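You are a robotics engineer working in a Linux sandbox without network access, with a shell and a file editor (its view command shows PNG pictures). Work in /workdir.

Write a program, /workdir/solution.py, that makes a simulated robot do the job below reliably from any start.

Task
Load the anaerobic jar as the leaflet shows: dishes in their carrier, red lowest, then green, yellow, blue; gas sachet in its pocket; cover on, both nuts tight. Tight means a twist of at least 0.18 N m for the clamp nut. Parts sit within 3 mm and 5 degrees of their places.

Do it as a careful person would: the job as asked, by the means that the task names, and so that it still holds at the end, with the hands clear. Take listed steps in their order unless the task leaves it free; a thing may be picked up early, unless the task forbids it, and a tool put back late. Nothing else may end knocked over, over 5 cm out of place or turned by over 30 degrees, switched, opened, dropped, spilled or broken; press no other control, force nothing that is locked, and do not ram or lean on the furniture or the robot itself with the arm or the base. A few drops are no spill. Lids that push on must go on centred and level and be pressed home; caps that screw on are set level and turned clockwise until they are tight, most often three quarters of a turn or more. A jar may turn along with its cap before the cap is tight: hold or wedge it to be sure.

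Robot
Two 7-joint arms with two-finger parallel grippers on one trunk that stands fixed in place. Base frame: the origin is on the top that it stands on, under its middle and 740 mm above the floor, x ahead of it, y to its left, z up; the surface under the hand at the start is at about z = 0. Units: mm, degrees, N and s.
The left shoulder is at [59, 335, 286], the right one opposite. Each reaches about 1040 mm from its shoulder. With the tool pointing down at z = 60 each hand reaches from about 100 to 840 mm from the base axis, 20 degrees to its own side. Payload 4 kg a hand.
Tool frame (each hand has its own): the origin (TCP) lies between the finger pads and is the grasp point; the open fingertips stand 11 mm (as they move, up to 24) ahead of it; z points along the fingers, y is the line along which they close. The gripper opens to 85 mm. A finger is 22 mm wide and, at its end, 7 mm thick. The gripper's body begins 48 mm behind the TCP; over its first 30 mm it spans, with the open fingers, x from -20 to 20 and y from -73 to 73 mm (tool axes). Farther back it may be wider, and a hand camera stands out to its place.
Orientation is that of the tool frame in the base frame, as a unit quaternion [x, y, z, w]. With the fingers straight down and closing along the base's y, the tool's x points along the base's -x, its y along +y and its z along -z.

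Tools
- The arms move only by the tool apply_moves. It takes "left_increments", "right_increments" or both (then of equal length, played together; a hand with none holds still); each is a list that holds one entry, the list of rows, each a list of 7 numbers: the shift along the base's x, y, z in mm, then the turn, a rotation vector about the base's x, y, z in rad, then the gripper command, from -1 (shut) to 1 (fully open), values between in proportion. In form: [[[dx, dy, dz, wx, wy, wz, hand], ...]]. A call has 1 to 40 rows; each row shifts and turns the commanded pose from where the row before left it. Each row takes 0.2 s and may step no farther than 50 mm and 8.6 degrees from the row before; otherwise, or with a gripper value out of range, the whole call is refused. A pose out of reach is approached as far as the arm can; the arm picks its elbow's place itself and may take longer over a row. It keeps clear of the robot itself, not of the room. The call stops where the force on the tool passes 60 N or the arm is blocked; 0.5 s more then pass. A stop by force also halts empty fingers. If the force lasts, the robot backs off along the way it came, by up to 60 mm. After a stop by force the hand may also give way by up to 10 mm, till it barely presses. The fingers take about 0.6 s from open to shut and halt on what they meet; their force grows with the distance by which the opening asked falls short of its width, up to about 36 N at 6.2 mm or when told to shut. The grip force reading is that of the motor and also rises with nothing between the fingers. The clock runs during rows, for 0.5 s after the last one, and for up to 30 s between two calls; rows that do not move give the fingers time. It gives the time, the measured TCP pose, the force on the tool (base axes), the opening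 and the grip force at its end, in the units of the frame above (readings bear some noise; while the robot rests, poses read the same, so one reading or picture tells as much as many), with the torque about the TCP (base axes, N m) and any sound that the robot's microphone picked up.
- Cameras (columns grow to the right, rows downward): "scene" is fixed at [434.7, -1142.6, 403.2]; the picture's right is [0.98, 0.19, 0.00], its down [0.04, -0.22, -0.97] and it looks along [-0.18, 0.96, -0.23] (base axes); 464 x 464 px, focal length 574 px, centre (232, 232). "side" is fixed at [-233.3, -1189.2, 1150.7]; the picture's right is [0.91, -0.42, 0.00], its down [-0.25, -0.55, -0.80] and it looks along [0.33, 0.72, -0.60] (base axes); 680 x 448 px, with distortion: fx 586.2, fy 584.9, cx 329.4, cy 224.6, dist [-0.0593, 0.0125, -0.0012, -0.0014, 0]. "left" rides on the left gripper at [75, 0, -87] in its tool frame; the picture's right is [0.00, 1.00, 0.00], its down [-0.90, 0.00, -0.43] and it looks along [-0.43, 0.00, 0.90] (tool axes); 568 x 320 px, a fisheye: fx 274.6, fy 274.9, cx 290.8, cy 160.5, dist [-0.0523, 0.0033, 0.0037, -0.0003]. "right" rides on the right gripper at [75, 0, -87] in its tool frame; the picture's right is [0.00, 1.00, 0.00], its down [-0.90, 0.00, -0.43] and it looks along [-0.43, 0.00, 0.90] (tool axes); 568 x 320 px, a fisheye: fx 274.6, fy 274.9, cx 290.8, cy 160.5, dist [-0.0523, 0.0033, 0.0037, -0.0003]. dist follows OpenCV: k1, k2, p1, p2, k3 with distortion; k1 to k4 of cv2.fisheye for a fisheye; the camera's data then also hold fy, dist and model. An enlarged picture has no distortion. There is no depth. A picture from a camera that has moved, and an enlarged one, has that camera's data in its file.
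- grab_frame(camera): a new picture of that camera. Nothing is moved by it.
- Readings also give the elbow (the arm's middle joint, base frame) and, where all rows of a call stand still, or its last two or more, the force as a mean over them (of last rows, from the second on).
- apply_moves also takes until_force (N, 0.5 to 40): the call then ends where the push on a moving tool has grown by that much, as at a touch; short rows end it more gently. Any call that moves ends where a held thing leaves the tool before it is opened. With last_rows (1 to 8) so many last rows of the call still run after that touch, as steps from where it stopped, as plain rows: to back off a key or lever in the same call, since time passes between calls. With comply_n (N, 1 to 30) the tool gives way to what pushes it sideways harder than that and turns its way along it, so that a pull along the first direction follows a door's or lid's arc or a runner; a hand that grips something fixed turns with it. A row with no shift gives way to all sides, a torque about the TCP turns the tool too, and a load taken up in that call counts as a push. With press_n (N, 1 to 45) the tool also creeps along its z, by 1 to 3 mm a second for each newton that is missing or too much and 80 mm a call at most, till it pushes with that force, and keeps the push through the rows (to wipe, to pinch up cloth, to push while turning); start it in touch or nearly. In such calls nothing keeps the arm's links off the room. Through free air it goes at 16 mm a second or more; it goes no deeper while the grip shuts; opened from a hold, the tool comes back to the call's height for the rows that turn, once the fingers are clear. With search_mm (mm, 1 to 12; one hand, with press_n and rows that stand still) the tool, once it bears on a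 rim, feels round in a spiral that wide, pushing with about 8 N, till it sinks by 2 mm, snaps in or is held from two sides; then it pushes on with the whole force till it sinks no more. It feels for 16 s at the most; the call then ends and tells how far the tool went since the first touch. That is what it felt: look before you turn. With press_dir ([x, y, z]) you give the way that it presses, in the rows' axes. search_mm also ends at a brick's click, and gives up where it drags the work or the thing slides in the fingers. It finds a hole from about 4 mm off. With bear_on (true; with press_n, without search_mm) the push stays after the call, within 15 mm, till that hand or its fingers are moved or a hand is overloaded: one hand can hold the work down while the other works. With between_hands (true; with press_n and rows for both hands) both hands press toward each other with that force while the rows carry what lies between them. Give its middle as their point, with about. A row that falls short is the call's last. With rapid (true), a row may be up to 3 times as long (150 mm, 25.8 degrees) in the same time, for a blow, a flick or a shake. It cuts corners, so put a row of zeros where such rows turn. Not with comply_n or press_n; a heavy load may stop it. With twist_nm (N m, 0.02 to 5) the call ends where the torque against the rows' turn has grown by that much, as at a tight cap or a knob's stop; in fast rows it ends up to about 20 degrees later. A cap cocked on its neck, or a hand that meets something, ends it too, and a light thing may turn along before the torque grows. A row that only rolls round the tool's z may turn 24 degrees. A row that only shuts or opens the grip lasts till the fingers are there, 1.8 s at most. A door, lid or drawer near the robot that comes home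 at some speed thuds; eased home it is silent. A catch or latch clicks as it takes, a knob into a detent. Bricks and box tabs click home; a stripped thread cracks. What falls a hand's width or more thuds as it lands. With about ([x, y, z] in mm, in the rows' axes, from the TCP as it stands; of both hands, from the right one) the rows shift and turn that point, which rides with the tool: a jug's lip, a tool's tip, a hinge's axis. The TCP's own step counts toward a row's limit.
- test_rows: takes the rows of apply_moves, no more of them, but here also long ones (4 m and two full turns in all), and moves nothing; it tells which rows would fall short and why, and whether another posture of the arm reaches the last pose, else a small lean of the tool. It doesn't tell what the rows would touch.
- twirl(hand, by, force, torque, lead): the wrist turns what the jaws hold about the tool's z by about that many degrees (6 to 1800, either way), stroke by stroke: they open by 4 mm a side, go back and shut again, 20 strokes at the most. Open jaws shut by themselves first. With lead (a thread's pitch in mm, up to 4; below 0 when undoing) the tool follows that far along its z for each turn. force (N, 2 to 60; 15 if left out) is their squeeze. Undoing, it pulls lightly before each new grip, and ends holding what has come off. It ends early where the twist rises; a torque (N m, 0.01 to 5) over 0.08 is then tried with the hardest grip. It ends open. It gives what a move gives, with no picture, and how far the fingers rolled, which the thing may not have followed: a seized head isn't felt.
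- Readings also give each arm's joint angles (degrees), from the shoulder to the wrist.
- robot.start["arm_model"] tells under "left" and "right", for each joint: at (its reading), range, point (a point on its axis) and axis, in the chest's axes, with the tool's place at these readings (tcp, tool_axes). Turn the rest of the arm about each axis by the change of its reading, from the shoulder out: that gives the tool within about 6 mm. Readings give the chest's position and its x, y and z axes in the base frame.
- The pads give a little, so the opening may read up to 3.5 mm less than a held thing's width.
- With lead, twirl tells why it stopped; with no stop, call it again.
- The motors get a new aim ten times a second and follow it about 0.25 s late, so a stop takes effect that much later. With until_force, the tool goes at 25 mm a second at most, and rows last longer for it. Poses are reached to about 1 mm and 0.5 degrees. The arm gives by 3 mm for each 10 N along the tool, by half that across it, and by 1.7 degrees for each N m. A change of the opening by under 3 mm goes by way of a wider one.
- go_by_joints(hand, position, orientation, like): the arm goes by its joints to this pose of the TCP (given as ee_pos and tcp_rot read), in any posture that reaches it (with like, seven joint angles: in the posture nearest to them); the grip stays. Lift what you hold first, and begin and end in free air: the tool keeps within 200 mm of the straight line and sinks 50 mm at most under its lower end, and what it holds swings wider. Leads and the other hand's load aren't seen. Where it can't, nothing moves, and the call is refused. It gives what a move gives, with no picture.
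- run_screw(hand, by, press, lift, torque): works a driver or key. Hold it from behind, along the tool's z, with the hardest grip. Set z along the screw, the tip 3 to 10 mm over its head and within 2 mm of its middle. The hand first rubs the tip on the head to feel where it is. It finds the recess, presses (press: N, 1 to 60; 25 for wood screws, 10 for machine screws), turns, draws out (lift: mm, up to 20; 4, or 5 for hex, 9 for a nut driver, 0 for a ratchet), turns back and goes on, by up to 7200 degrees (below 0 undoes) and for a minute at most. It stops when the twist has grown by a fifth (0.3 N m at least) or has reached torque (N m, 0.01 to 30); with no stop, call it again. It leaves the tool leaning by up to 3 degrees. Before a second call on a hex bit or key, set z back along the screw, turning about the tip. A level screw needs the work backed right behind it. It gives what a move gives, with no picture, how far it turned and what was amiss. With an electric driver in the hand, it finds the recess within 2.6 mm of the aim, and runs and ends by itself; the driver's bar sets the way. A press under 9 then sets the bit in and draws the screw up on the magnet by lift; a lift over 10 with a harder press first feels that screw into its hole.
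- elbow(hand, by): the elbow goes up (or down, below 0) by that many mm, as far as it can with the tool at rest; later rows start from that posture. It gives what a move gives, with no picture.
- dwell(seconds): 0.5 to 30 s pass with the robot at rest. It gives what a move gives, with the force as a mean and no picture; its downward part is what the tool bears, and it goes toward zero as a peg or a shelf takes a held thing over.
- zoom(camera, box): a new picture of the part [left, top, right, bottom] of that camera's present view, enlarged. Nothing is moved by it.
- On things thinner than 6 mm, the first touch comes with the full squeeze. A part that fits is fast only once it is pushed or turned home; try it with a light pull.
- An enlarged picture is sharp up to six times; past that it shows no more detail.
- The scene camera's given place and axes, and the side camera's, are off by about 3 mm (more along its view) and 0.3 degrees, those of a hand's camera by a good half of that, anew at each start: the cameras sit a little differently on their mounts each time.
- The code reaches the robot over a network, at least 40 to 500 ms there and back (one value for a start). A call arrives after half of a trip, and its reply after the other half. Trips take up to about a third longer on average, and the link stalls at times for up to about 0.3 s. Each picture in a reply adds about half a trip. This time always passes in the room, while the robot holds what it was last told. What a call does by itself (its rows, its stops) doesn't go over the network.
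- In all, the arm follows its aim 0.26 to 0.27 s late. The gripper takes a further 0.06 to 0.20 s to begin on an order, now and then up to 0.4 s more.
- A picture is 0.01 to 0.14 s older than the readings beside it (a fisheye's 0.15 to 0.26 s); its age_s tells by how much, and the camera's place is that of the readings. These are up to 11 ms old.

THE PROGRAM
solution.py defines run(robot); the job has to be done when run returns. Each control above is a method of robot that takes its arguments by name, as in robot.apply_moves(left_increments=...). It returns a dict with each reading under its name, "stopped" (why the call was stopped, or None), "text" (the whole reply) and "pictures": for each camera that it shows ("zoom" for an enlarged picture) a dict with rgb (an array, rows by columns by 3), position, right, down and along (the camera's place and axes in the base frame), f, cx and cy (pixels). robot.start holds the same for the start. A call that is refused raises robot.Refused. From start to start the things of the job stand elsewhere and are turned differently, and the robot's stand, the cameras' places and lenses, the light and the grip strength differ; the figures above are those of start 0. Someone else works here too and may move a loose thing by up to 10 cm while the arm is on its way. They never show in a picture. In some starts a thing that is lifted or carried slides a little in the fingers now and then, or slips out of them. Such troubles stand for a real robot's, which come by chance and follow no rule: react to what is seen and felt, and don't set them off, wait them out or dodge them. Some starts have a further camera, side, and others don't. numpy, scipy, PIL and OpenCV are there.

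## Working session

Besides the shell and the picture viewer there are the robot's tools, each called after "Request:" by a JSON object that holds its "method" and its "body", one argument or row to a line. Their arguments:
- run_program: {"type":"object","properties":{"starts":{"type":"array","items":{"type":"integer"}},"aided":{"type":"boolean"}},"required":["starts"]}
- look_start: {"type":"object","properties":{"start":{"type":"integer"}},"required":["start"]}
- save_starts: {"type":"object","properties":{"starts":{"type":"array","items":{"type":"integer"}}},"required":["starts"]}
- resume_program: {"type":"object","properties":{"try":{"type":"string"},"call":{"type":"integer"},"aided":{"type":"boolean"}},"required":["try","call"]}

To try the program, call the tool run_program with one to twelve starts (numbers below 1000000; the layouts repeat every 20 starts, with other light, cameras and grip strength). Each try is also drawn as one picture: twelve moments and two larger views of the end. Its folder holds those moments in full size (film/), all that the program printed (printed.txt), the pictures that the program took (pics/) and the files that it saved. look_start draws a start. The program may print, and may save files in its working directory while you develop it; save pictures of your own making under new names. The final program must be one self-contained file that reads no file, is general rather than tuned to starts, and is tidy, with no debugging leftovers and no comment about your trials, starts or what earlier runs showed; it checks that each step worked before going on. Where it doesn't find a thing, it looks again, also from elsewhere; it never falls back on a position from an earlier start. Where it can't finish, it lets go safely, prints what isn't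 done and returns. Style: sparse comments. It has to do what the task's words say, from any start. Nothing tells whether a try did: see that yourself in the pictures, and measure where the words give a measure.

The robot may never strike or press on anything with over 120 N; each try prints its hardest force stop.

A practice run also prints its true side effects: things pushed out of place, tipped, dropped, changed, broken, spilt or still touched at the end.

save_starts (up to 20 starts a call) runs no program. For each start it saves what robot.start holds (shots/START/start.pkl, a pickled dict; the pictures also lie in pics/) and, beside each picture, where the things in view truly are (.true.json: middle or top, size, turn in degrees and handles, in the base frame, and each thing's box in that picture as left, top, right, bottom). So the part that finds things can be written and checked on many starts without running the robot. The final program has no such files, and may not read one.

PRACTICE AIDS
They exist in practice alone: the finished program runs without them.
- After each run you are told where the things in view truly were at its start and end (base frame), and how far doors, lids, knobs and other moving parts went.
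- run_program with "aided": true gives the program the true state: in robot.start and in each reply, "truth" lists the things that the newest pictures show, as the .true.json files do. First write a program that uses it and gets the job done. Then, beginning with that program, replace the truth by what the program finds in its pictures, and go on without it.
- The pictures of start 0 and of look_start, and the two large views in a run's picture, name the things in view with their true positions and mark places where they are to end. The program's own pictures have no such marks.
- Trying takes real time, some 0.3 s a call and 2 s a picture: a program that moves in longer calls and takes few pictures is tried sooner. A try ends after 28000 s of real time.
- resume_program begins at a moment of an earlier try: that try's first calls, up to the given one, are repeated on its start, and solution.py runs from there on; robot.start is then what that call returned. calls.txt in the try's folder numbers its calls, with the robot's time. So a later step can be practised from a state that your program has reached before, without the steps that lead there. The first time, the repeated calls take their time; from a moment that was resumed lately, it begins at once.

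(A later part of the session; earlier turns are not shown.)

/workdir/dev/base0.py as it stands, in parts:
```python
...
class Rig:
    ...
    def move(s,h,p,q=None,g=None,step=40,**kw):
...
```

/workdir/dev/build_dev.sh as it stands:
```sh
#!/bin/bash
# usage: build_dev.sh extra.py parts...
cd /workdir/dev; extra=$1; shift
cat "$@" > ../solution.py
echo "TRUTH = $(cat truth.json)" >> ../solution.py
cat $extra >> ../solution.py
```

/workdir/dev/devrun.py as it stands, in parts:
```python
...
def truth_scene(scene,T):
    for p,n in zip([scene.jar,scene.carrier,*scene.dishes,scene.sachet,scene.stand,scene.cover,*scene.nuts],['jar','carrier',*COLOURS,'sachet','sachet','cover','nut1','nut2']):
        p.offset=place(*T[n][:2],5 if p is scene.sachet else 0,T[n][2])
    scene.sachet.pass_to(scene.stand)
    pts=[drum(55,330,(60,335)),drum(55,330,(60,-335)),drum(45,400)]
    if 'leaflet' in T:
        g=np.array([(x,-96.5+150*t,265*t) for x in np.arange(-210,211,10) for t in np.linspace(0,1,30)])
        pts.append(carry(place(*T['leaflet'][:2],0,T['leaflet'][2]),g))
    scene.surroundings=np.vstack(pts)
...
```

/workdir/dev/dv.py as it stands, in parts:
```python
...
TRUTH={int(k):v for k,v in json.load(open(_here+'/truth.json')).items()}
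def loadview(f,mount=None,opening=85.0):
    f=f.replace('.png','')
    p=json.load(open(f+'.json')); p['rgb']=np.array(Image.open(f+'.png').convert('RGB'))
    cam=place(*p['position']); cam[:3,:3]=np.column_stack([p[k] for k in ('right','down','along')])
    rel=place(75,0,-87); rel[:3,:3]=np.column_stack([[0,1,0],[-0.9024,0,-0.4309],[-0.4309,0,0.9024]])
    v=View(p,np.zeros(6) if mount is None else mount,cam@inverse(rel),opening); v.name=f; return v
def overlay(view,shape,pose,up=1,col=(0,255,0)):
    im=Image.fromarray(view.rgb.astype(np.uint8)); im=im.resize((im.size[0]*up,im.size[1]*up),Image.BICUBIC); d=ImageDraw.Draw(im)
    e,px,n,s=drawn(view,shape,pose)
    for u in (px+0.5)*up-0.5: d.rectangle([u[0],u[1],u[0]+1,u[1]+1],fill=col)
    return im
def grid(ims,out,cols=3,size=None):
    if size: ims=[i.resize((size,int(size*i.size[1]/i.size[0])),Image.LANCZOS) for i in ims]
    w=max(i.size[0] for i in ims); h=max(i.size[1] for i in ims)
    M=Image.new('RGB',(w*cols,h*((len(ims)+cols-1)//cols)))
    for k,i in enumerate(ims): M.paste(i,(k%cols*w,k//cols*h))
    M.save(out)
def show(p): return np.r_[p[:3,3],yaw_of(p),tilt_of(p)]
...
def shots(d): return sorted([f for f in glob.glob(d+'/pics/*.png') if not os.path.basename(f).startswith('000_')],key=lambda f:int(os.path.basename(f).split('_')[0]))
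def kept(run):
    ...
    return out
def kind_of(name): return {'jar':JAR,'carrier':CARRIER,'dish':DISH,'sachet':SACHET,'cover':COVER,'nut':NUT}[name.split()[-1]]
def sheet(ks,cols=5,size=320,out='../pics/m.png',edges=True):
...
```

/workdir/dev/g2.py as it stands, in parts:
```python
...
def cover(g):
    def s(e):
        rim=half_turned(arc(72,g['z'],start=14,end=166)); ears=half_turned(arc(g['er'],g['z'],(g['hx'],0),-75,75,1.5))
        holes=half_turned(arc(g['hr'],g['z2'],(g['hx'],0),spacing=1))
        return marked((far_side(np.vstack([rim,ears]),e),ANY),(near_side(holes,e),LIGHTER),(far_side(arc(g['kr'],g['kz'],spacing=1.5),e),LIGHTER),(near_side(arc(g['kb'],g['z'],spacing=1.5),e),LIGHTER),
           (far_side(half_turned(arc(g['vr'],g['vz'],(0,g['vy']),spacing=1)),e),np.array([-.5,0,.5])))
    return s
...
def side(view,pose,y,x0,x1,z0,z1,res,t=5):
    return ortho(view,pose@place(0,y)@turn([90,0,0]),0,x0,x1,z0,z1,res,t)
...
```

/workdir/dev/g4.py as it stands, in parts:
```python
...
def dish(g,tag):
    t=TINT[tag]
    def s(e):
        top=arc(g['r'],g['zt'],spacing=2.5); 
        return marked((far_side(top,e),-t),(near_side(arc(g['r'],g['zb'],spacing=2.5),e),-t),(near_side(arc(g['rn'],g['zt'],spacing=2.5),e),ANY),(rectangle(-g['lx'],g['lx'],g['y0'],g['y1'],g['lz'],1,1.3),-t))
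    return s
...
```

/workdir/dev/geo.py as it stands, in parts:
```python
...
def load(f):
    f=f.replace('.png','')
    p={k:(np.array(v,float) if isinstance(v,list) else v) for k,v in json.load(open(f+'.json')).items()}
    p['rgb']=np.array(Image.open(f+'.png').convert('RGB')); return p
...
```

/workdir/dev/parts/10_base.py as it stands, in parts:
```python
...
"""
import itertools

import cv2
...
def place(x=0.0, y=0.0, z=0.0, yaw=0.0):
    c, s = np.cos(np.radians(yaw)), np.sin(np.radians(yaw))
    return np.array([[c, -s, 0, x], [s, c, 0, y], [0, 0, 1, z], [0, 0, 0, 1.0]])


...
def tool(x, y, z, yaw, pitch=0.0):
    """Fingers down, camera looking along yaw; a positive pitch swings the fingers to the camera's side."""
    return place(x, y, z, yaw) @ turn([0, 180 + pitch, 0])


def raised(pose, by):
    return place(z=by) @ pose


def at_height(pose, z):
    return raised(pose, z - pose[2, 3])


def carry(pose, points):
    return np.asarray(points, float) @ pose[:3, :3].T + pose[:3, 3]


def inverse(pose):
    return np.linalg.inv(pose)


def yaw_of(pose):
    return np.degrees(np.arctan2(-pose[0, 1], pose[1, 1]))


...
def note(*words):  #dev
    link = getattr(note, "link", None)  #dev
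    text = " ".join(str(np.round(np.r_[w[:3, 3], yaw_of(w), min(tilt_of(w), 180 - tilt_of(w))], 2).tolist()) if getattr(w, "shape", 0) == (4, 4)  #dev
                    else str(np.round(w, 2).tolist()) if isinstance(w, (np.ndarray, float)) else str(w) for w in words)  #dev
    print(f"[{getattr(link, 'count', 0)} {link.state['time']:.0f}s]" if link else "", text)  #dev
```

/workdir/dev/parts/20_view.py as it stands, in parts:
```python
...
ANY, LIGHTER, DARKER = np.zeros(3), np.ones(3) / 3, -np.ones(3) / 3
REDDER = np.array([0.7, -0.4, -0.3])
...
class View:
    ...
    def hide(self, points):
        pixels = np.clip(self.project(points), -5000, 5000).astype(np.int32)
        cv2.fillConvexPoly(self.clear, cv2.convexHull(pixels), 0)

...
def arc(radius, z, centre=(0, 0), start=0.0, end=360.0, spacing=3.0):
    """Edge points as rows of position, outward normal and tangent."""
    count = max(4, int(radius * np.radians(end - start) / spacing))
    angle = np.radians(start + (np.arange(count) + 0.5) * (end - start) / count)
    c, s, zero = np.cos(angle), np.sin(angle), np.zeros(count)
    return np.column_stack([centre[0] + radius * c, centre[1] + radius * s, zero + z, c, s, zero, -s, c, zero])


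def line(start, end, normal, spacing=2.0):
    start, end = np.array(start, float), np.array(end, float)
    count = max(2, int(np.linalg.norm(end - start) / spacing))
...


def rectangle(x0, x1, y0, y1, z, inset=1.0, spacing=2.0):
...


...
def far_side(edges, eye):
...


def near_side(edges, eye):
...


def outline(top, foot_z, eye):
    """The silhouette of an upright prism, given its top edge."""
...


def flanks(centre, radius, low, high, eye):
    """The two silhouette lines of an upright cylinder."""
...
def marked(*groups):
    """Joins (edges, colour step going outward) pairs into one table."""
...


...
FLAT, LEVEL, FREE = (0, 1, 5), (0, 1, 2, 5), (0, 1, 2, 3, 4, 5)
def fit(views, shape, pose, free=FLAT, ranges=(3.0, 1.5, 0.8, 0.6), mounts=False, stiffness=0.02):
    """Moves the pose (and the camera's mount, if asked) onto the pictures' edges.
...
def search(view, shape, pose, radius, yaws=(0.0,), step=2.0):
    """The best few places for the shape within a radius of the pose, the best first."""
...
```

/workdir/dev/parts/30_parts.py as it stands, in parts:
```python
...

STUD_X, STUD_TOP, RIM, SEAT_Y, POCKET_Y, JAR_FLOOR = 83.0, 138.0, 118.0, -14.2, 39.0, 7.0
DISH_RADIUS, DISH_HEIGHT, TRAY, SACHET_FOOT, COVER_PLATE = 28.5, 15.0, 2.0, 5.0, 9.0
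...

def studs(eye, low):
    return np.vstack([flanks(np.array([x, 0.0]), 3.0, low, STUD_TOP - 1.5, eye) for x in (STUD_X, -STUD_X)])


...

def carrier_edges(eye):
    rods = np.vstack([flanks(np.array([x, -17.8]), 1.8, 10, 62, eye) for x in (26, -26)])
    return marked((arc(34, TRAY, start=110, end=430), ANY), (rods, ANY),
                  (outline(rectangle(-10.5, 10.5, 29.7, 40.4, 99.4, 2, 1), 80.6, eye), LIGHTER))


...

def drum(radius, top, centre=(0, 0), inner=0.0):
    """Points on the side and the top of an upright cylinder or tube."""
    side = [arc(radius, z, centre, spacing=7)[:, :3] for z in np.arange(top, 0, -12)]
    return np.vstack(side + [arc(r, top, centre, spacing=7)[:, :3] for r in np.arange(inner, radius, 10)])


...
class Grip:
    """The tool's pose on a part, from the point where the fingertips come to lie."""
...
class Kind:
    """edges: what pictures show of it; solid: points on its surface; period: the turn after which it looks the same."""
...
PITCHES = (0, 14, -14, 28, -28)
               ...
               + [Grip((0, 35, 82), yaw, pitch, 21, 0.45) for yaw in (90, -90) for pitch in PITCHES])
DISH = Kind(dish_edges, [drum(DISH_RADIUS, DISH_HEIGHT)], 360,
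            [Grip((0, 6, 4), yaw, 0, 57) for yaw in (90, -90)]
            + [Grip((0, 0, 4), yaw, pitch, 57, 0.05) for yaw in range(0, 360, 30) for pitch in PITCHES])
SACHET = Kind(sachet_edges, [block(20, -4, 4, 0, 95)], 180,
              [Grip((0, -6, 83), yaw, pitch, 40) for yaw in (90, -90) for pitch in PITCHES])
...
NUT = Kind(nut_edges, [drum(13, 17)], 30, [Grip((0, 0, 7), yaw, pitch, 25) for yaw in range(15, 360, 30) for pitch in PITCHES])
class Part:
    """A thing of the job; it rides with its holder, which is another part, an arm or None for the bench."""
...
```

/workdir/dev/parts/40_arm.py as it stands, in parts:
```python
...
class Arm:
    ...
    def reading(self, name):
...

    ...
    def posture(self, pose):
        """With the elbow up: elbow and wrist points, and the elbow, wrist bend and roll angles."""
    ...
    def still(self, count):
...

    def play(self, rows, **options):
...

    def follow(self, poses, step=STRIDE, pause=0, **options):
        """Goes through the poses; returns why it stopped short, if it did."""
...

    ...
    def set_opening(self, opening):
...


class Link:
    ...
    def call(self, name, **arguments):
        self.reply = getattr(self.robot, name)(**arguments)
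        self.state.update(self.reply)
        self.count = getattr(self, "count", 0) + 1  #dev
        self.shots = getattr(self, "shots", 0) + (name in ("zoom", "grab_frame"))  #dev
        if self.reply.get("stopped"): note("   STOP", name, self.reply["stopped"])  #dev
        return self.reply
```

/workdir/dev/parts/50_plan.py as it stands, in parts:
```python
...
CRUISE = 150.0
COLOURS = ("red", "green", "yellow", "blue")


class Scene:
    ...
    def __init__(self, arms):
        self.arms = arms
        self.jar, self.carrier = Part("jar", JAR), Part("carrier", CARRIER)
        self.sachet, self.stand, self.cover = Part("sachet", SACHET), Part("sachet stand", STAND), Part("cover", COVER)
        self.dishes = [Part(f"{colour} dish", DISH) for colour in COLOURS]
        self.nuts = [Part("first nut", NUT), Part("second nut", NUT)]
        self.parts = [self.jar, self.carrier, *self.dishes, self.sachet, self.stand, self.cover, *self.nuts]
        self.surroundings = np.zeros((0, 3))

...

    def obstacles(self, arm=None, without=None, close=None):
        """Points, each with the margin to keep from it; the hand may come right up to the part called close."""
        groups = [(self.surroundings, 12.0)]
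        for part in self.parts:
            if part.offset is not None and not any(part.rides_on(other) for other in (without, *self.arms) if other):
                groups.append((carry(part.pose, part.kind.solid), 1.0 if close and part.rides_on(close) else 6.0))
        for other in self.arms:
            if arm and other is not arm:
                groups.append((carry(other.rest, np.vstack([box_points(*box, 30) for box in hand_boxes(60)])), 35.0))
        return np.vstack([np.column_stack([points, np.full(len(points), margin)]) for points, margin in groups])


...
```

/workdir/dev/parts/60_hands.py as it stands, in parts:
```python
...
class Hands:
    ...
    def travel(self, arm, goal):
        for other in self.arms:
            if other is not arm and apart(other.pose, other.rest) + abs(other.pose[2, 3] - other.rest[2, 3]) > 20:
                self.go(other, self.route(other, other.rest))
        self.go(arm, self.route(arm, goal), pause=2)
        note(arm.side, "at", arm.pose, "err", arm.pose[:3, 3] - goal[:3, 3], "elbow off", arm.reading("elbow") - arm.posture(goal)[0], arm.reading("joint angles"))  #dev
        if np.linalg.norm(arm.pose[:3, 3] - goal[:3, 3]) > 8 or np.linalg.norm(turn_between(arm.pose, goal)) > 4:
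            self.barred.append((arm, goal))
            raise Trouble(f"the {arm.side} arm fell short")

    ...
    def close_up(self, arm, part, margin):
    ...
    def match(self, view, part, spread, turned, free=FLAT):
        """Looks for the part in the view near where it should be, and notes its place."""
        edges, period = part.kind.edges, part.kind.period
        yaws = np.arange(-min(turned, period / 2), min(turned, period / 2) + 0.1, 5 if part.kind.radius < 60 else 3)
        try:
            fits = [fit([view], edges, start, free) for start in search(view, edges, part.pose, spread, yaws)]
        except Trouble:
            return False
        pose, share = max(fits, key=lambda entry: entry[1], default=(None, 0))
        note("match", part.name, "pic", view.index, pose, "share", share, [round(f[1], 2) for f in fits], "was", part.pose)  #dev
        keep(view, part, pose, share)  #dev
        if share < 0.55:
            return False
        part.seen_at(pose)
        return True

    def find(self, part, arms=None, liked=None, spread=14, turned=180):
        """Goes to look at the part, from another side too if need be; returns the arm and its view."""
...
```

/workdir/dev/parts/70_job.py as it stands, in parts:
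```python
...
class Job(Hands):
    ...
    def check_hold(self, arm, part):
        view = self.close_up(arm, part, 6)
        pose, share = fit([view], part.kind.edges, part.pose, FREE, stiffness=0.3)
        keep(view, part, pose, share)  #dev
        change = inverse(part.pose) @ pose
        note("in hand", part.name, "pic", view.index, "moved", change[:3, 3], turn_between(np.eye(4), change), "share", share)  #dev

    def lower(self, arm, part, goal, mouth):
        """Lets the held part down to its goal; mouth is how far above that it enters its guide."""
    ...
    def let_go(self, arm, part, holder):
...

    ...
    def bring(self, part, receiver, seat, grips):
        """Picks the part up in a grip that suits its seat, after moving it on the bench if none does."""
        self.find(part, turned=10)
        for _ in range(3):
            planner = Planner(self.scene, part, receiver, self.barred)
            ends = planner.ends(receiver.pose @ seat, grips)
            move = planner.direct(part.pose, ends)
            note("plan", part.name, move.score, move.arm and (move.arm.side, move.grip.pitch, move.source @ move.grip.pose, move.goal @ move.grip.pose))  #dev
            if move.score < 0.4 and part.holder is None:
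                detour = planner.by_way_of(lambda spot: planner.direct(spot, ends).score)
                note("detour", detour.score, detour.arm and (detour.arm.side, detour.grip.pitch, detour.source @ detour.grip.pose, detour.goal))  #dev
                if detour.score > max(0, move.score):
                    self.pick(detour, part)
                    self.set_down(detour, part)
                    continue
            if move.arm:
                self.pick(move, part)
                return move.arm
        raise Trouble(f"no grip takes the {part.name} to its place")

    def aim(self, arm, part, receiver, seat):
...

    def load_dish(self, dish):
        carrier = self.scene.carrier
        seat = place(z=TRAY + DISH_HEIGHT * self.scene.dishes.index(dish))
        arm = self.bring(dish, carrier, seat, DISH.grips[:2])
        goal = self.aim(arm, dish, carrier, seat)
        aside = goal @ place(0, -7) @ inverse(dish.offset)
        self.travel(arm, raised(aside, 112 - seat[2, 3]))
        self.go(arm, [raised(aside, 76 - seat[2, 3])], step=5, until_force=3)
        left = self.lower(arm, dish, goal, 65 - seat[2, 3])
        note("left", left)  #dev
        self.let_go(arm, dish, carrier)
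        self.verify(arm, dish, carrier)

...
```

View /workdir/pics/m.png

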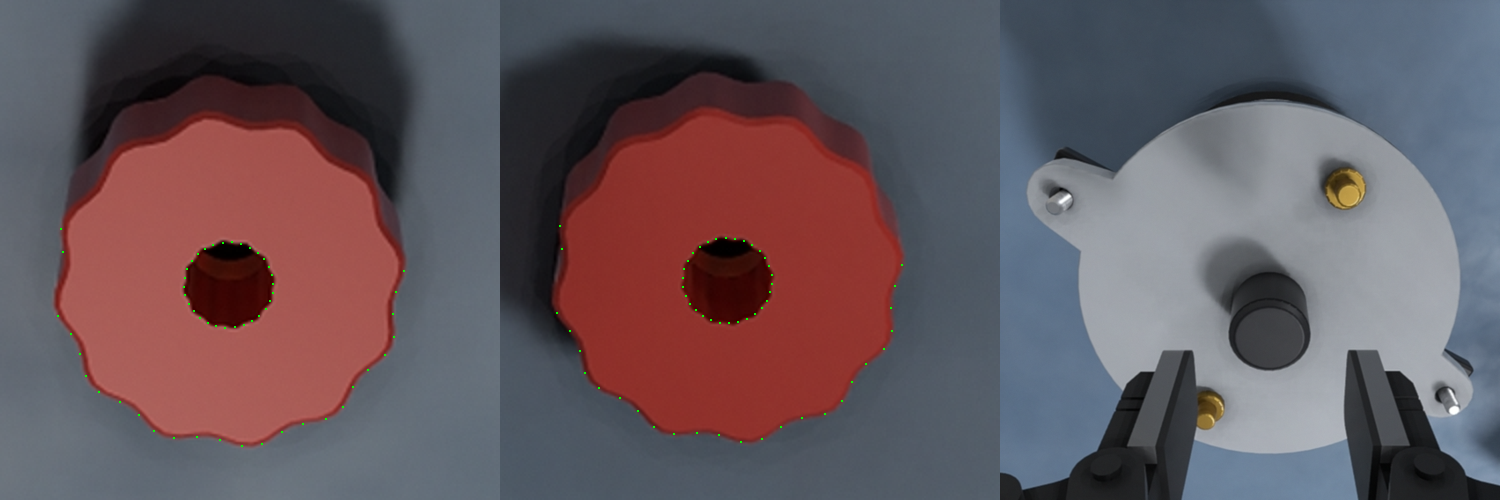

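```bash
cd /workdir/dev; python3 - <<'EOF'
s=open('parts/30_parts.py').read()
a=s.index("STUD_X, STUD_TOP"); b=s.index("def studs(")
s=s[:a]+'''STUD_X, STUD_TOP, RIM, SEAT_Y, POCKET_Y, JAR_FLOOR = 83.0, 138.0, 118.0, -14.2, 39.0, 8.0
DISH_RADIUS, DISH_HEIGHT, TRAY, SACHET_FOOT, COVER_PLATE = 28.5, 15.0, 3.0, 5.0, 9.0
YELLOWER = np.array([0.5, 0.0, -0.5])
TINTS = {"red": (0.7, -0.35, -0.35), "green": (-0.6, 0.7, -0.1), "yellow": (0.4, 0.3, -0.7), "blue": (-0.65, -0.05, 0.7)}


'''+s[b:]
a=s.index("def carrier_edges("); b=s.index("def drum(")
s=s[:a]+'''def closed_jar_edges(eye):
    return np.vstack([moved_edges(cover_edges, place(z=RIM), eye), marked((studs(eye, RIM + COVER_PLATE + 1), ANY))])


def carrier_edges(eye):
    rods = np.vstack([flanks(np.array([x, -18.0]), 1.95, 10, 62, eye) for x in (26, -26)])
    return marked((arc(33.9, 2.5, start=110, end=430), ANY), (rods, ANY),
                  (outline(rectangle(-10.6, 10.6, 29.7, 40.6, 99, 2, 1), 79.5, eye), LIGHTER))


def dish_edges(tint, eye):
    band = arc(28.45, 12.05, spacing=2.5)
    return marked((outline(band, 3.2, eye), -tint), (near_side(band, eye)[::2], ANY),
                  (rectangle(-15, 15, -16.5, -5.5, 15.4, 1, 1.3), -tint))


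def sachet_edges(eye, lowest=4.0):
    face = 3.7 * np.sign(eye[1])
    bands = [line((-16, face, z), (16, face, z), (0, 0, way)) for z, way in ((89.4, 1), (80.9, -1), (14.2, 1), (5.7, -1))
             if z > lowest and abs(eye[1]) > 15]
    sides = [flanks(np.array(corner), 3.3, lowest, 90, eye) for corner in itertools.product((16.6, -16.6), (0.4, -0.4))]
    sides = [side[(side[:, 3:5] * corner >= 0).all(1)] for side, corner in zip(sides, itertools.product((1, -1), (1, -1)))]
    return marked((far_side(rectangle(-19.5, 19.5, -4, 4, 95, 2, 1), eye), ANY), (np.vstack(sides), ANY),
                  *[(band, -YELLOWER) for band in bands])


def nut_edges(eye):
    angles = np.radians(np.arange(25) * 15)
    corners = np.column_stack([np.cos(angles), np.sin(angles)]) * np.where(np.arange(25) % 2, 12.45, 13.5)[:, None]
    star = np.vstack([line((*a, 16.9), (*b, 16.9), (b[1] - a[1], a[0] - b[0], 0), 1.2) for a, b in zip(corners, corners[1:])])
    return marked((outline(star, 5, eye), -REDDER), (arc(3.35, 17.4, spacing=0.7), LIGHTER))


def moved_edges(shape, offset, eye):
    edges = shape(carry(inverse(offset), eye))
    edges[:, :9] = (edges[:, :9].reshape(-1, 3, 3) @ offset[:3, :3].T).reshape(-1, 9)
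    edges[:, :3] += offset[:3, 3]
    return edges


def past_stack(edges, top, eye):
    """The edges that a stack of dishes of this height does not hide."""
    points = edges[:, :3]
    shares = np.clip((top - points[:, 2:]) / (eye[2] - points[:, 2:]), 0, 1) * np.linspace(0.1, 1, 8)
    rays = points[:, None, :2] + shares[..., None] * (eye - points)[:, None, :2]
    return edges[(np.linalg.norm(rays, axis=2) > DISH_RADIUS + 0.5).all(1)]


'''+s[b:]
a=s.index("DISH = Kind("); b=s.index("SACHET = Kind(")
s=s[:a]+'''DISH_GRIPS = ([Grip((0, 6, 4), yaw, 0, 57) for yaw in (90, -90)]
              + [Grip((0, 0, 4), yaw, pitch, 57, 0.05) for yaw in range(0, 360, 30) for pitch in PITCHES])
DISHES = {colour: Kind(functools.partial(dish_edges, np.array(tint)), [drum(DISH_RADIUS, DISH_HEIGHT)], 360, DISH_GRIPS)
          for colour, tint in TINTS.items()}
'''+s[b:]
open('parts/30_parts.py','w').write(s)
s=open('parts/10_base.py').read().replace("import itertools\n","import functools\nimport itertools\n"); open('parts/10_base.py','w').write(s)
s=open('parts/50_plan.py').read()
s=s.replace('COLOURS = ("red", "green", "yellow", "blue")\n','').replace('[Part(f"{colour} dish", DISH) for colour in COLOURS]','[Part(f"{colour} dish", kind) for colour, kind in DISHES.items()]')
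s=s.replace('''    def obstacles(self''','''    def shape(self, part, bare=False):
        """The edges that the part shows as things stand; bare leaves out those of the dishes in it."""
        stack = [dish for dish in self.dishes if dish.holder is part]
        if stack:
            def edges(eye):
                own = past_stack(carrier_edges(eye), stack[-1].offset[2, 3] + 12, eye)
                return own if bare else np.vstack([own, moved_edges(stack[-1].kind.edges, stack[-1].offset, eye)])
            return edges
        if part is self.jar and self.cover.holder is part:
            return closed_jar_edges
        if part is self.sachet and isinstance(part.holder, Part):
            return functools.partial(sachet_edges, lowest=30 if part.holder is self.stand else 60)
        return part.kind.edges

    def obstacles(self''')
open('parts/50_plan.py','w').write(s)
s=open('parts/60_hands.py').read()
s=s.replace("edges, period = part.kind.edges, part.kind.period","edges, period = self.scene.shape(part), part.kind.period")
s=s.replace("for start in search(view, edges, part.pose, spread, yaws)]","for start in [part.pose, *search(view, edges, part.pose, spread, yaws)]]")
open('parts/60_hands.py','w').write(s)
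s=open('parts/70_job.py').read()
s=s.replace("DISH.grips","DISH_GRIPS").replace("fit([view], part.kind.edges, part.pose, FREE","fit([view], self.scene.shape(part), part.pose, FREE")
s=s.replace('''(move.arm.side, move.grip.pitch, move.source @ move.grip.pose, move.goal @ move.grip.pose))''','''(move.arm.side, move.grip.pitch))''').replace('''(detour.arm.side, detour.grip.pitch, detour.source @ detour.grip.pose, detour.goal))''','''(detour.arm.side, detour.grip.pitch), detour.goal)''')
open('parts/70_job.py','w').write(s)
s=open('devrun.py').read().replace("*COLOURS","*TINTS"); open('devrun.py','w').write(s)
s=open('dv.py').read().replace("def kind_of(name): return {","def kind_of(name): return DISHES[name.split()[0]] if 'dish' in name else {").replace("'dish':DISH,",""); open('dv.py','w').write(s)
s=open('parts/60_hands.py').read()
s=s.replace('''note(arm.side, "at", arm.pose, "err", arm.pose[:3, 3] - goal[:3, 3], "elbow off", arm.reading("elbow") - arm.posture(goal)[0], arm.reading("joint angles"))''','''note(arm.side, "at", arm.pose, "elbow", arm.reading("elbow").round(), "off", round(np.linalg.norm(arm.reading("elbow") - arm.posture(goal)[0])), "q7", arm.reading("joint angles")[6])''')
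open('parts/60_hands.py','w').write(s)
s=open('parts/40_arm.py').read()
s=s.replace('self.reply["stopped"])  #dev','self.reply["stopped"][:100])  #dev')
open('parts/40_arm.py','w').write(s)
EOF
cat > nut_test.py <<'EOF'
def run(robot):
    import sys,traceback,pickle
    sys.stdout=open('log.txt','w',buffering=1); np.set_printoptions(suppress=True,linewidth=200)
    now=dict(robot.start); print(list(now))
    class R:
        start=pickle.load(open('/workdir/shots/3/start.pkl','rb'))
        def __getattr__(s,n): return getattr(robot,n)
    job=Job(R()); job.link.state.update(now); sc=job.scene; truth_scene(sc,TRUTH['3'])
    job.arms[0].mount[:]=[-0.67,-0.27,2.24,0.12,-0.01,0.01]; job.arms[1].mount[:]=[1.49,1.94,-3.12,0.18,0.15,0.04]
    sc.jar.offset=place(348.7,-30.5,0,-171.7)
    for p,o in ((sc.carrier,place(0,SEAT_Y,8)),(sc.sachet,place(0,39,8)),(sc.cover,place(z=RIM))): p.holder,p.offset=sc.jar,o
    for k,d in enumerate(sc.dishes): d.holder,d.offset=sc.carrier,place(z=3+15*k)
    job.arms[0].grip=-0.5; job.arms[1].grip=-0.1
    try:
        for nut,x in zip(sc.nuts,(83,-83)):
            nut.offset=nut.offset@place(yaw=0)
            seat=place(x,0,127); arm=job.bring(nut,sc.jar,seat,[g for g in NUT.grips if g.pitch==0])
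            goal=job.aim(arm,nut,sc.jar,seat)
            job.travel(arm,raised(goal@inverse(nut.offset),22))
            job.lower(arm,nut,goal,11)
            pose=goal@inverse(nut.offset)
            for k in range(4):
                r=job.link.call('twirl',hand=arm.side,by=360,force=25,torque=0.25,lead=1.0)
                note('twirl',arm.pose[:3,3]-pose[:3,3],arm.pose,arm.opening,{k:v for k,v in r.items() if not k.startswith(('left','right','chest','text','pictures'))},arm.reading('ft_force'),arm.reading('wrist_torque'))
                if k==0: print(r['text'])
                job.close_up(arm,nut,25)
            nut.width=25; job.let_go(arm,nut,sc.jar)
            job.find(sc.jar,[arm],None,6,5)
    except Exception: traceback.print_exc(file=sys.stdout)
EOF
cat devrun.py nut_test.py > /tmp/x.py; ./build_dev.sh /tmp/x.py parts/*.py; sed -n 225,229p ../runs/010_start3/calls.txt
```

```text
225 404.6 s apply_moves
226 404.9 s test_rows
227 406.9 s apply_moves
228 407.2 s zoom
229 407.8 s test_rows
```

Request:
{"method": "resume_program", "body": {
  "try": "010_start3",
  "call": 227
}}

```text
start 3: the program ran to its end; ended at 768 s after 75 calls; force stops 0; side effects: none; picture: runs/011_start3/film.png
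truly, at the start (base frame, mm): anaerobic jar middle [348.0, -30.0, 69.0], turned -172.0 degrees; dish carrier middle [135.0, -27.0, 50.0], turned 130.0 degrees; culture dish middle [374.0, 326.0, 8.0], turned -109.0 degrees; culture dish middle [264.0, 164.0, 8.0], turned -3.0 degrees; culture dish middle [25.0, 175.0, 8.0], turned 38.0 degrees; culture dish middle [211.0, -234.0, 8.0], turned -66.0 degrees; gas sachet middle [167.0, -338.0, 53.0], turned -95.0 degrees; jar cover middle [378.0, -325.0, 18.0], turned -56.0 degrees; clamp nut middle [307.0, 102.0, 9.0], turned -165.0 degrees; clamp nut middle [154.0, 71.0, 9.0], turned 120.0 degrees; jar leaflet middle [648.0, -134.0, 133.0], turned -91.0 degrees
truly, at the end (base frame, mm): anaerobic jar middle [348.0, -31.0, 69.0], turned -172.0 degrees; dish carrier middle [347.0, -20.0, 58.0], turned -172.0 degrees; culture dish middle [348.0, -18.0, 19.0], turned -171.0 degrees; culture dish middle [348.0, -17.0, 33.0], turned -172.0 degrees; culture dish middle [347.0, -18.0, 48.0], turned -172.0 degrees; culture dish middle [347.0, -17.0, 63.0], turned -173.0 degrees; gas sachet middle [354.0, -69.0, 56.0], turned -172.0 degrees; jar cover middle [349.0, -31.0, 136.0], turned -172.0 degrees; clamp nut middle [266.0, -43.0, 139.0], turned 174.0 degrees; clamp nut middle [430.0, -19.0, 139.0], turned -170.0 degrees; jar leaflet middle [648.0, -134.0, 133.0], turned -91.0 degrees; sachet stand middle [167.0, -338.0, 15.0], turned -95.0 degrees
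```

```bash
cd /workdir/runs/011_*; cat log.txt | cut -c1-420
```

```text
['stopped', 'text', 'time', 'left_ee_pos', 'left_tcp_rot', 'left_ft_force', 'left_mean force', 'left_wrist_torque', 'left_width', 'left_grasp_force', 'left_joint angles', 'left_elbow', 'right_ee_pos', 'right_tcp_rot', 'right_ft_force', 'right_mean force', 'right_wrist_torque', 'right_width', 'right_grasp_force', 'right_joint angles', 'right_elbow', "right joints allow a turn about the tool's z of", 'chest position', 
[2 410s] right at [316.9, 88.8, 173.9, 127.9, 0.11] elbow [88.0, -76.0, 622.0] off 112 q7 -86.4
[3 410s] match first nut pic 1 [307.44, 101.12, 0.0, -164.72, 0.0] share 0.99 [0.99, 0.99, 0.97, 0.97] was [307.0, 102.0, 0.0, -165.0, 0.0]
[3 410s] plan first nut 0.9 ('right', 0)
[5 419s] right at [307.1, 102.2, 75.2, -29.55, 0.16] elbow [216.0, -103.0, 604.0] off 23 q7 84.9
[6 419s] match first nut pic 2 [307.44, 101.94, 0.0, -164.54, 0.0] share 0.87 [0.85, 0.85, 0.87] was [307.44, 101.12, 0.0, -164.72, 0.0]
[9 424s] grip at [306.9, 102.1, 31.6, -29.66, 0.62] err [-0.54, 0.16, 0.5] [-0.61, -0.08, 0.12]
[10 426s] closed 26.1 [-0.5, 0.1, 0.0] 33.6 [306.8, 102.0, 31.4, -29.66, 0.62]
[13 433s] right at [392.7, -64.4, 178.9, -36.73, 0.36] elbow [202.0, -239.0, 670.0] off 17 q7 103.4
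[14 433s] match jar pic 3 [349.65, -29.88, 0.0, -171.89, 0.0] share 0.67 [0.66, 0.64, 0.67, 0.24] was [348.7, -30.5, 0.0, -171.7, 0.0]
[15 433s] in hand first nut pic 4 moved [-2.24, 1.98, -2.81] [1.78, 1.62, -0.36] share 1.0
[17 444s] right at [267.7, -41.5, 180.9, -37.09, 0.67] elbow [133.0, -248.0, 689.0] off 11 q7 88.0
[18 445s]   lower 19 off [-1.05, 0.26, 19.1] [0.33, 0.21, 0.08] [0.8, 0.6, -0.3] 26.1
[19 446s]   lower 13.5 off [0.25, 0.06, 12.9] [-0.04, -0.15, 0.08] [0.3, -0.3, 0.8] 26.1
[20 448s]    STOP apply_moves stopped in row 6 (right hand): the force on the tool changed by as much as was asked; the commanded 
[20 448s]   lower 5 off [-0.45, -0.64, 9.6] [-0.4, 0.22, -0.39] [0.2, 0.7, -0.1] 26.1
[21 472s] twirl [-0.45, -0.34, 8.3] [266.4, -41.8, 166.7, 143.16, 0.8] 38.7 {'stopped': None, 'time': 472.3, 'fingers rolled': 360.0, 'strokes': 3} [0.2, -0.6, 0.4] [0.0, 0.0, 0.03]
time: 472.3
left_ee_pos: [290.7, 329.7, 400.2]
left_tcp_rot: [0.708, -0.707, 0.0, 0.0]
left_ft_force: [-0.8, -0.6, 0.0]
left_mean force: [-0.02, -0.15, -0.26]
left_wrist_torque: [0.02, -0.01, 0.01]
left_width: 19.9
left_grasp_force: 0.0
left_joint angles: [38.0, -14.4, 27.2, 100.2, 6.5, 92.6, 78.7]
left_elbow: [-14.7, 397.6, 692.8]
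right_ee_pos: [266.4, -41.8, 166.7]
right_tcp_rot: [0.949, -0.316, 0.0, -0.007]
right_ft_force: [0.2, -0.6, 0.4]
right_mean force: [0.03, -0.06, 0.18]
right_wrist_torque: [0.0, 0.0, 0.03]
right_width: 38.7
right_grasp_force: 0.0
right_joint angles: [72.4, 16.9, 23.2, 116.9, -9.4, 47.2, -80.7]
right_elbow: [102.1, -214.9, 689.4]
chest position: [-0.1, -0.0, 285.8]
chest axes: [[1.0, 0.0, 0.0], [0.0, 1.0, 0.0], [0.0, 0.0, 1.0]]
fingers rolled: 360.0
strokes: 3
[23 508s] twirl [-1.65, -1.14, 7.0] [265.2, -42.6, 165.4, 143.27, 1.27] 38.7 {'stopped': None, 'time': 508.1, 'fingers rolled': 360.0, 'strokes': 4} [-0.7, 0.4, 0.3] [-0.01, 0.0, 0.0]
[25 543s] twirl [-2.35, -0.84, 5.6] [264.5, -42.3, 164.0, 142.91, 1.15] 39.5 {'stopped': None, 'time': 543.3, 'fingers rolled': 360.0, 'strokes': 4} [0.5, -0.1, 0.3] [-0.02, 0.02, -0.02]
[27 579s] twirl [-2.05, -1.94, 5.1] [264.8, -43.4, 163.5, 143.17, 1.56] 39.4 {'stopped': None, 'time': 578.7, 'fingers rolled': 360.0, 'strokes': 4} [0.3, -0.1, 0.5] [-0.01, 0.03, 0.04]
[32 585s] right at [359.1, -37.1, 221.4, 143.27, 0.26] elbow [137.0, -200.0, 680.0] off 40 q7 -71.0
[33 585s] match jar pic 9 [347.83, -30.7, 0.0, -171.73, 0.0] share 0.8 [0.8, 0.79, 0.79, 0.75] was [349.65, -29.88, 0.0, -171.89, 0.0]
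[35 589s] right at [168.0, 60.7, 174.3, 143.17, 0.16] elbow [68.0, -168.0, 671.0] off 36 q7 -101.3
[36 589s] match second nut pic 10 [154.02, 70.66, 0.0, 120.79, 0.0] share 0.99 [0.99, 0.99, 0.87, 0.68] was [154.0, 71.0, 0.0, 120.0, 0.0]
[36 589s] plan second nut 0.91 ('right', 0)
[38 593s] right at [153.7, 70.5, 75.8, 165.75, 0.23] elbow [86.0, -101.0, 640.0] off 27 q7 -81.1
[39 593s] match second nut pic 11 [153.91, 70.84, 0.0, 120.55, 0.0] share 0.9 [0.9, 0.9, 0.28, 0.19] was [154.02, 70.66, 0.0, 120.79, 0.0]
[42 598s] grip at [154.4, 70.5, 31.9, 165.75, 0.23] err [0.49, -0.34, 0.8] [-0.03, -0.23, -0.2]
[43 600s] closed 25.9 [0.4, 0.5, -0.3] 33.9 [154.3, 70.6, 31.7, 165.75, 0.23]
[46 608s] right at [315.2, -73.9, 180.2, -126.51, 0.26] elbow [133.0, -238.0, 690.0] off 14 q7 12.7
[47 608s] match jar pic 12 [348.22, -30.64, 0.0, -171.01, 0.0] share 0.5 [0.5, 0.5, 0.23, 0.26] was [347.83, -30.7, 0.0, -171.73, 0.0]
[49 613s] right at [305.0, 1.9, 180.7, 143.64, 0.23] elbow [112.0, -165.0, 671.0] off 57 q7 -75.4
[50 613s] match jar pic 13 [348.48, -31.07, 0.0, -172.38, 0.0] share 0.51 [0.51, 0.48, 0.29, 0.32] was [347.83, -30.7, 0.0, -171.73, 0.0]
[52 622s] right at [391.7, -63.4, 179.6, -36.83, 0.26] elbow [194.0, -231.0, 671.0] off 8 q7 103.9
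[53 622s] match jar pic 14 [348.48, -30.82, 0.0, -171.83, 0.0] share 0.66 [0.66, 0.65, 0.26, 0.39] was [347.83, -30.7, 0.0, -171.73, 0.0]
[54 622s] in hand second nut pic 15 moved [2.67, 2.88, -2.56] [1.52, -1.82, -0.2] share 1.0
[56 626s] right at [430.1, -18.0, 181.0, -126.25, 0.36] elbow [193.0, -156.0, 644.0] off 48 q7 24.1
[57 628s]   lower 19 off [0.01, -0.24, 18.6] [0.11, 0.01, 0.14] [0.3, -0.4, 0.2] 25.9
[58 629s]   lower 13.5 off [0.31, -0.24, 13.9] [0.11, 0.01, 0.14] [-0.3, 0.2, 0.5] 25.9
[59 631s]    STOP apply_moves stopped in row 6 (right hand): the force on the tool changed by as much as was asked; the commanded 
[59 631s]   lower 5 off [-0.59, 0.26, 9.1] [-0.15, 0.01, 0.14] [-0.7, -0.4, 0.2] 25.9
[60 654s] twirl [-1.99, -0.54, 10.0] [428.9, -19.2, 168.7, 53.23, 0.11] 38.6 {'stopped': None, 'time': 653.8, 'fingers rolled': 360.0, 'strokes': 3} [-0.4, 0.4, 0.0] [0.02, 0.02, -0.02]
time: 653.8
left_ee_pos: [290.7, 329.7, 400.2]
left_tcp_rot: [0.708, -0.707, 0.0, 0.0]
left_ft_force: [0.7, -0.6, -0.7]
left_mean force: [0.18, 0.09, 0.19]
left_wrist_torque: [-0.01, -0.01, -0.02]
left_width: 19.9
left_grasp_force: 0.1
left_joint angles: [37.9, -14.4, 27.2, 100.2, 6.5, 92.6, 78.7]
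left_elbow: [-16.2, 398.4, 690.6]
right_ee_pos: [428.9, -19.2, 168.7]
right_tcp_rot: [-0.448, 0.894, 0.001, 0.0]
right_ft_force: [-0.4, 0.4, 0.0]
right_mean force: [-0.14, 0.04, -0.26]
right_wrist_torque: [0.02, 0.02, -0.02]
right_width: 38.6
right_grasp_force: 0.1
right_joint angles: [69.3, 36.9, 47.7, 92.6, -29.8, 63.9, -140.6]
right_elbow: [158.3, -95.5, 619.1]
chest position: [-0.1, -0.0, 285.8]
chest axes: [[1.0, 0.0, 0.0], [0.0, 1.0, 0.0], [0.0, 0.0, 1.0]]
fingers rolled: 360.0
strokes: 3
[62 687s] twirl [-1.49, 0.16, 9.5] [429.4, -18.5, 168.2, 53.49, 0.57] 38.6 {'stopped': None, 'time': 687.1, 'fingers rolled': 360.0, 'strokes': 3} [-0.4, 0.4, -0.2] [0.01, -0.05, 0.01]
[64 720s] twirl [-0.99, 0.06, 9.1] [429.9, -18.6, 167.8, 53.08, 0.77] 38.6 {'stopped': None, 'time': 719.9, 'fingers rolled': 360.0, 'strokes': 3} [-0.2, -0.6, 0.1] [0.01, -0.01, 0.0]
[66 753s] twirl [-1.29, -0.34, 8.6] [429.6, -19.0, 167.3, 53.07, 1.13] 38.6 {'stopped': None, 'time': 753.4, 'fingers rolled': 360.0, 'strokes': 3} [0.2, 0.1, -0.1] [0.01, -0.02, -0.01]
[71 760s] right at [352.9, -42.2, 222.1, 113.1, 0.36] elbow [127.0, -206.0, 683.0] off 41 q7 -101.3
[72 760s] match jar pic 20 [349.47, -31.5, 0.0, -169.46, 0.0] share 0.52 [0.52, 0.52, 0.52, 0.2] was [348.48, -30.82, 0.0, -171.83, 0.0]
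[74 768s] right at [339.0, -23.4, 221.8, -36.83, 0.32] elbow [186.0, -254.0, 680.0] off 42 q7 88.5
[75 768s] match jar pic 21 [349.23, -31.18, 0.0, -172.71, 0.0] share 0.7 [0.7, 0.61, 0.69, 0.27] was [348.48, -30.82, 0.0, -171.83, 0.0]
```

```bash
cd /workdir/dev; python3 - <<'EOF'
from dv import *
K={k['index']:k for k in kept(11)}
S=shots('../runs/011_start3'); m=np.array([1.49,1.94,-3.12,0.18,0.15,0.04]); ims=[]
for i,p in [(i,place(266,-42.5,132)) for i in (5,6,7,8)]+[(i,place(430.3,-18.8,132)) for i in (16,17,18,19)]:
    v=loadview(S[i-1],m,38.6); best=None
    for z in (129,131,133,135,137):
        for yaw in range(0,30,6):
            q,s=fit([v],nut_edges,at_height(p,z)@place(yaw=yaw),LEVEL)
            if best is None or s>best[1]: best=(q,s)
    print(i,show(best[0]),round(best[1],2))
    if i in (5,8): ims.append(overlay(v,nut_edges,best[0]))
for i in (2,4): ims.append(overlay(K[i]['view'],nut_edges,K[i]['pose']))
for i in (3,12,13,20): ims.append(overlay(K[i]['view'],closed_jar_edges,K[i]['pose']))
grid(ims,'../pics/m.png',4,420)
EOF
```

```text
5 [265.38 -41.69 132.16   3.75   0.  ] 0.99
6 [264.91 -41.74 131.21   1.85   0.  ] 0.99
7 [264.56 -41.8  129.96  28.22   0.  ] 0.99
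8 [263.96 -42.42 129.18  -5.42   0.  ] 0.97
16 [430.71 -17.17 131.38   8.46   0.  ] 0.97
17 [430.67 -17.19 130.91   9.54   0.  ] 0.99
18 [430.93 -18.31 129.87   9.7    0.  ] 0.99
19 [431.   -18.13 128.78  10.03   0.  ] 0.97
```

View /workdir/pics/m.png

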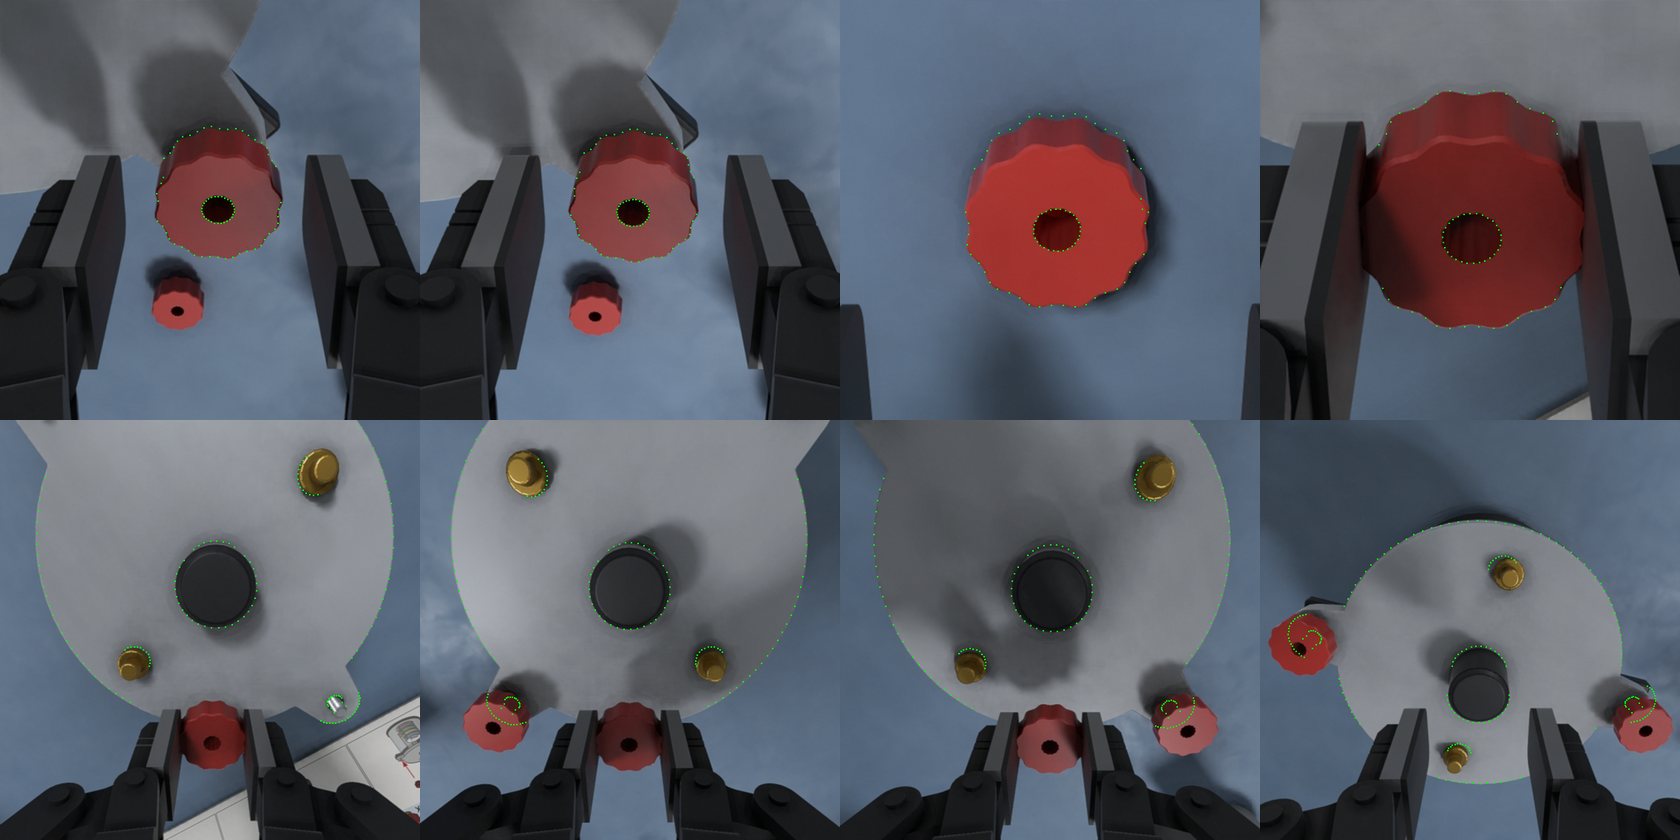

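```bash
cd /workdir/dev; tail -14 ../runs/011_start3/calls.txt | head -8; cat > nut_test2.py <<'EOF'
def run(robot):
    import sys,traceback,pickle
    sys.stdout=open('log.txt','w',buffering=1); np.set_printoptions(suppress=True,linewidth=200)
    now=dict(robot.start)
    class R:
        start=pickle.load(open('/workdir/shots/3/start.pkl','rb'))
        def __getattr__(s,n): return getattr(robot,n)
    job=Job(R()); job.link.state.update(now); arm=job.arms[1]; arm.grip=-0.1
    def rep(t):
        r=job.link.reply
        note(t,arm.pose,'q7',arm.reading('joint angles')[6],arm.opening,arm.reading('ft_force'),arm.reading('wrist_torque'),{k:v for k,v in r.items() if ('allow' in k or 'mean' in k) and 'right' in k})
    def roll(by,step,grip,dz=0):
        n=int(np.ceil(abs(by)/step)); return [[0,0,dz/n,0,0,-np.radians(by/n),grip]]*n
    try:
        rep('start')
        r=job.link.call('elbow',hand='right',by=200); rep('elbow'); print(arm.reading('elbow'),arm.posture(arm.pose))
        x,y,z=429.9,-18.6,164.5
        arm.follow([tool(x,y,z,yaw_of(arm.pose))],step=3); rep('down')
        q7=arm.reading('joint angles')[6]
        arm.play(roll(-30*round((q7+105)/30),23.9,arm.grip)); rep('back')
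        for k in range(10):
            arm.set_opening(0); rep('shut')
            st=None
            if k<5: st=arm.play(roll(210,23.9,-1,-0.58),twist_nm=0.1); rep('turned'); turned=210
            else:
                turned=0
                while turned<210 and not st:
                    st=arm.play(roll(15,5,-1,-0.04)+arm.still(2)); turned+=15; rep('  step')
                    if abs(arm.reading('wrist_torque')[2])>0.33: st='tight'
            if st: break
            z-=0.58; arm.set_opening(35); arm.play(roll(-210,23.9,arm.grip)); arm.follow([tool(x,y,z,yaw_of(arm.pose))],step=3); rep('back')
        arm.set_opening(36); rep('open')
        r=job.link.call('twirl',hand='right',by=360,force=25,torque=0.26,lead=1.0); rep('twirl'); print(r['text'][-400:])
    except Exception: traceback.print_exc(file=sys.stdout)
EOF
cat devrun.py nut_test2.py > /tmp/x.py; ./build_dev.sh /tmp/x.py parts/*.py
```

```text
289 687.1 s twirl
290 687.4 s zoom
291 719.9 s twirl
292 720.2 s zoom
293 753.4 s twirl
294 753.7 s zoom
295 755.1 s apply_moves
296 756.8 s apply_moves
```

Request:
{"method": "resume_program", "body": {
  "try": "011_start3",
  "call": 293
}}

```text
start 3: the program ran to its end; ended at 866 s after 44 calls; force stops 0; side effects: none; picture: runs/012_start3/film.png
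truly, at the start (base frame, mm): anaerobic jar middle [348.0, -30.0, 69.0], turned -172.0 degrees; dish carrier middle [135.0, -27.0, 50.0], turned 130.0 degrees; culture dish middle [374.0, 326.0, 8.0], turned -109.0 degrees; culture dish middle [264.0, 164.0, 8.0], turned -3.0 degrees; culture dish middle [25.0, 175.0, 8.0], turned 38.0 degrees; culture dish middle [211.0, -234.0, 8.0], turned -66.0 degrees; gas sachet middle [167.0, -338.0, 53.0], turned -95.0 degrees; jar cover middle [378.0, -325.0, 18.0], turned -56.0 degrees; clamp nut middle [307.0, 102.0, 9.0], turned -165.0 degrees; clamp nut middle [154.0, 71.0, 9.0], turned 120.0 degrees; jar leaflet middle [648.0, -134.0, 133.0], turned -91.0 degrees
truly, at the end (base frame, mm): anaerobic jar middle [344.0, -26.0, 69.0], turned -177.0 degrees; dish carrier middle [344.0, -15.0, 58.0], turned -177.0 degrees; culture dish middle [345.0, -13.0, 19.0], turned -177.0 degrees; culture dish middle [345.0, -13.0, 33.0], turned -178.0 degrees; gas sachet middle [346.0, -64.0, 56.0], turned -177.0 degrees; jar cover middle [345.0, -26.0, 137.0], turned -178.0 degrees; clamp nut middle [261.0, -30.0, 139.0], turned 168.0 degrees; clamp nut middle [427.0, -22.0, 136.0], turned -115.0 degrees; jar leaflet middle [648.0, -134.0, 133.0], turned -91.0 degrees; sachet stand middle [167.0, -338.0, 15.0], turned -95.0 degrees
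```

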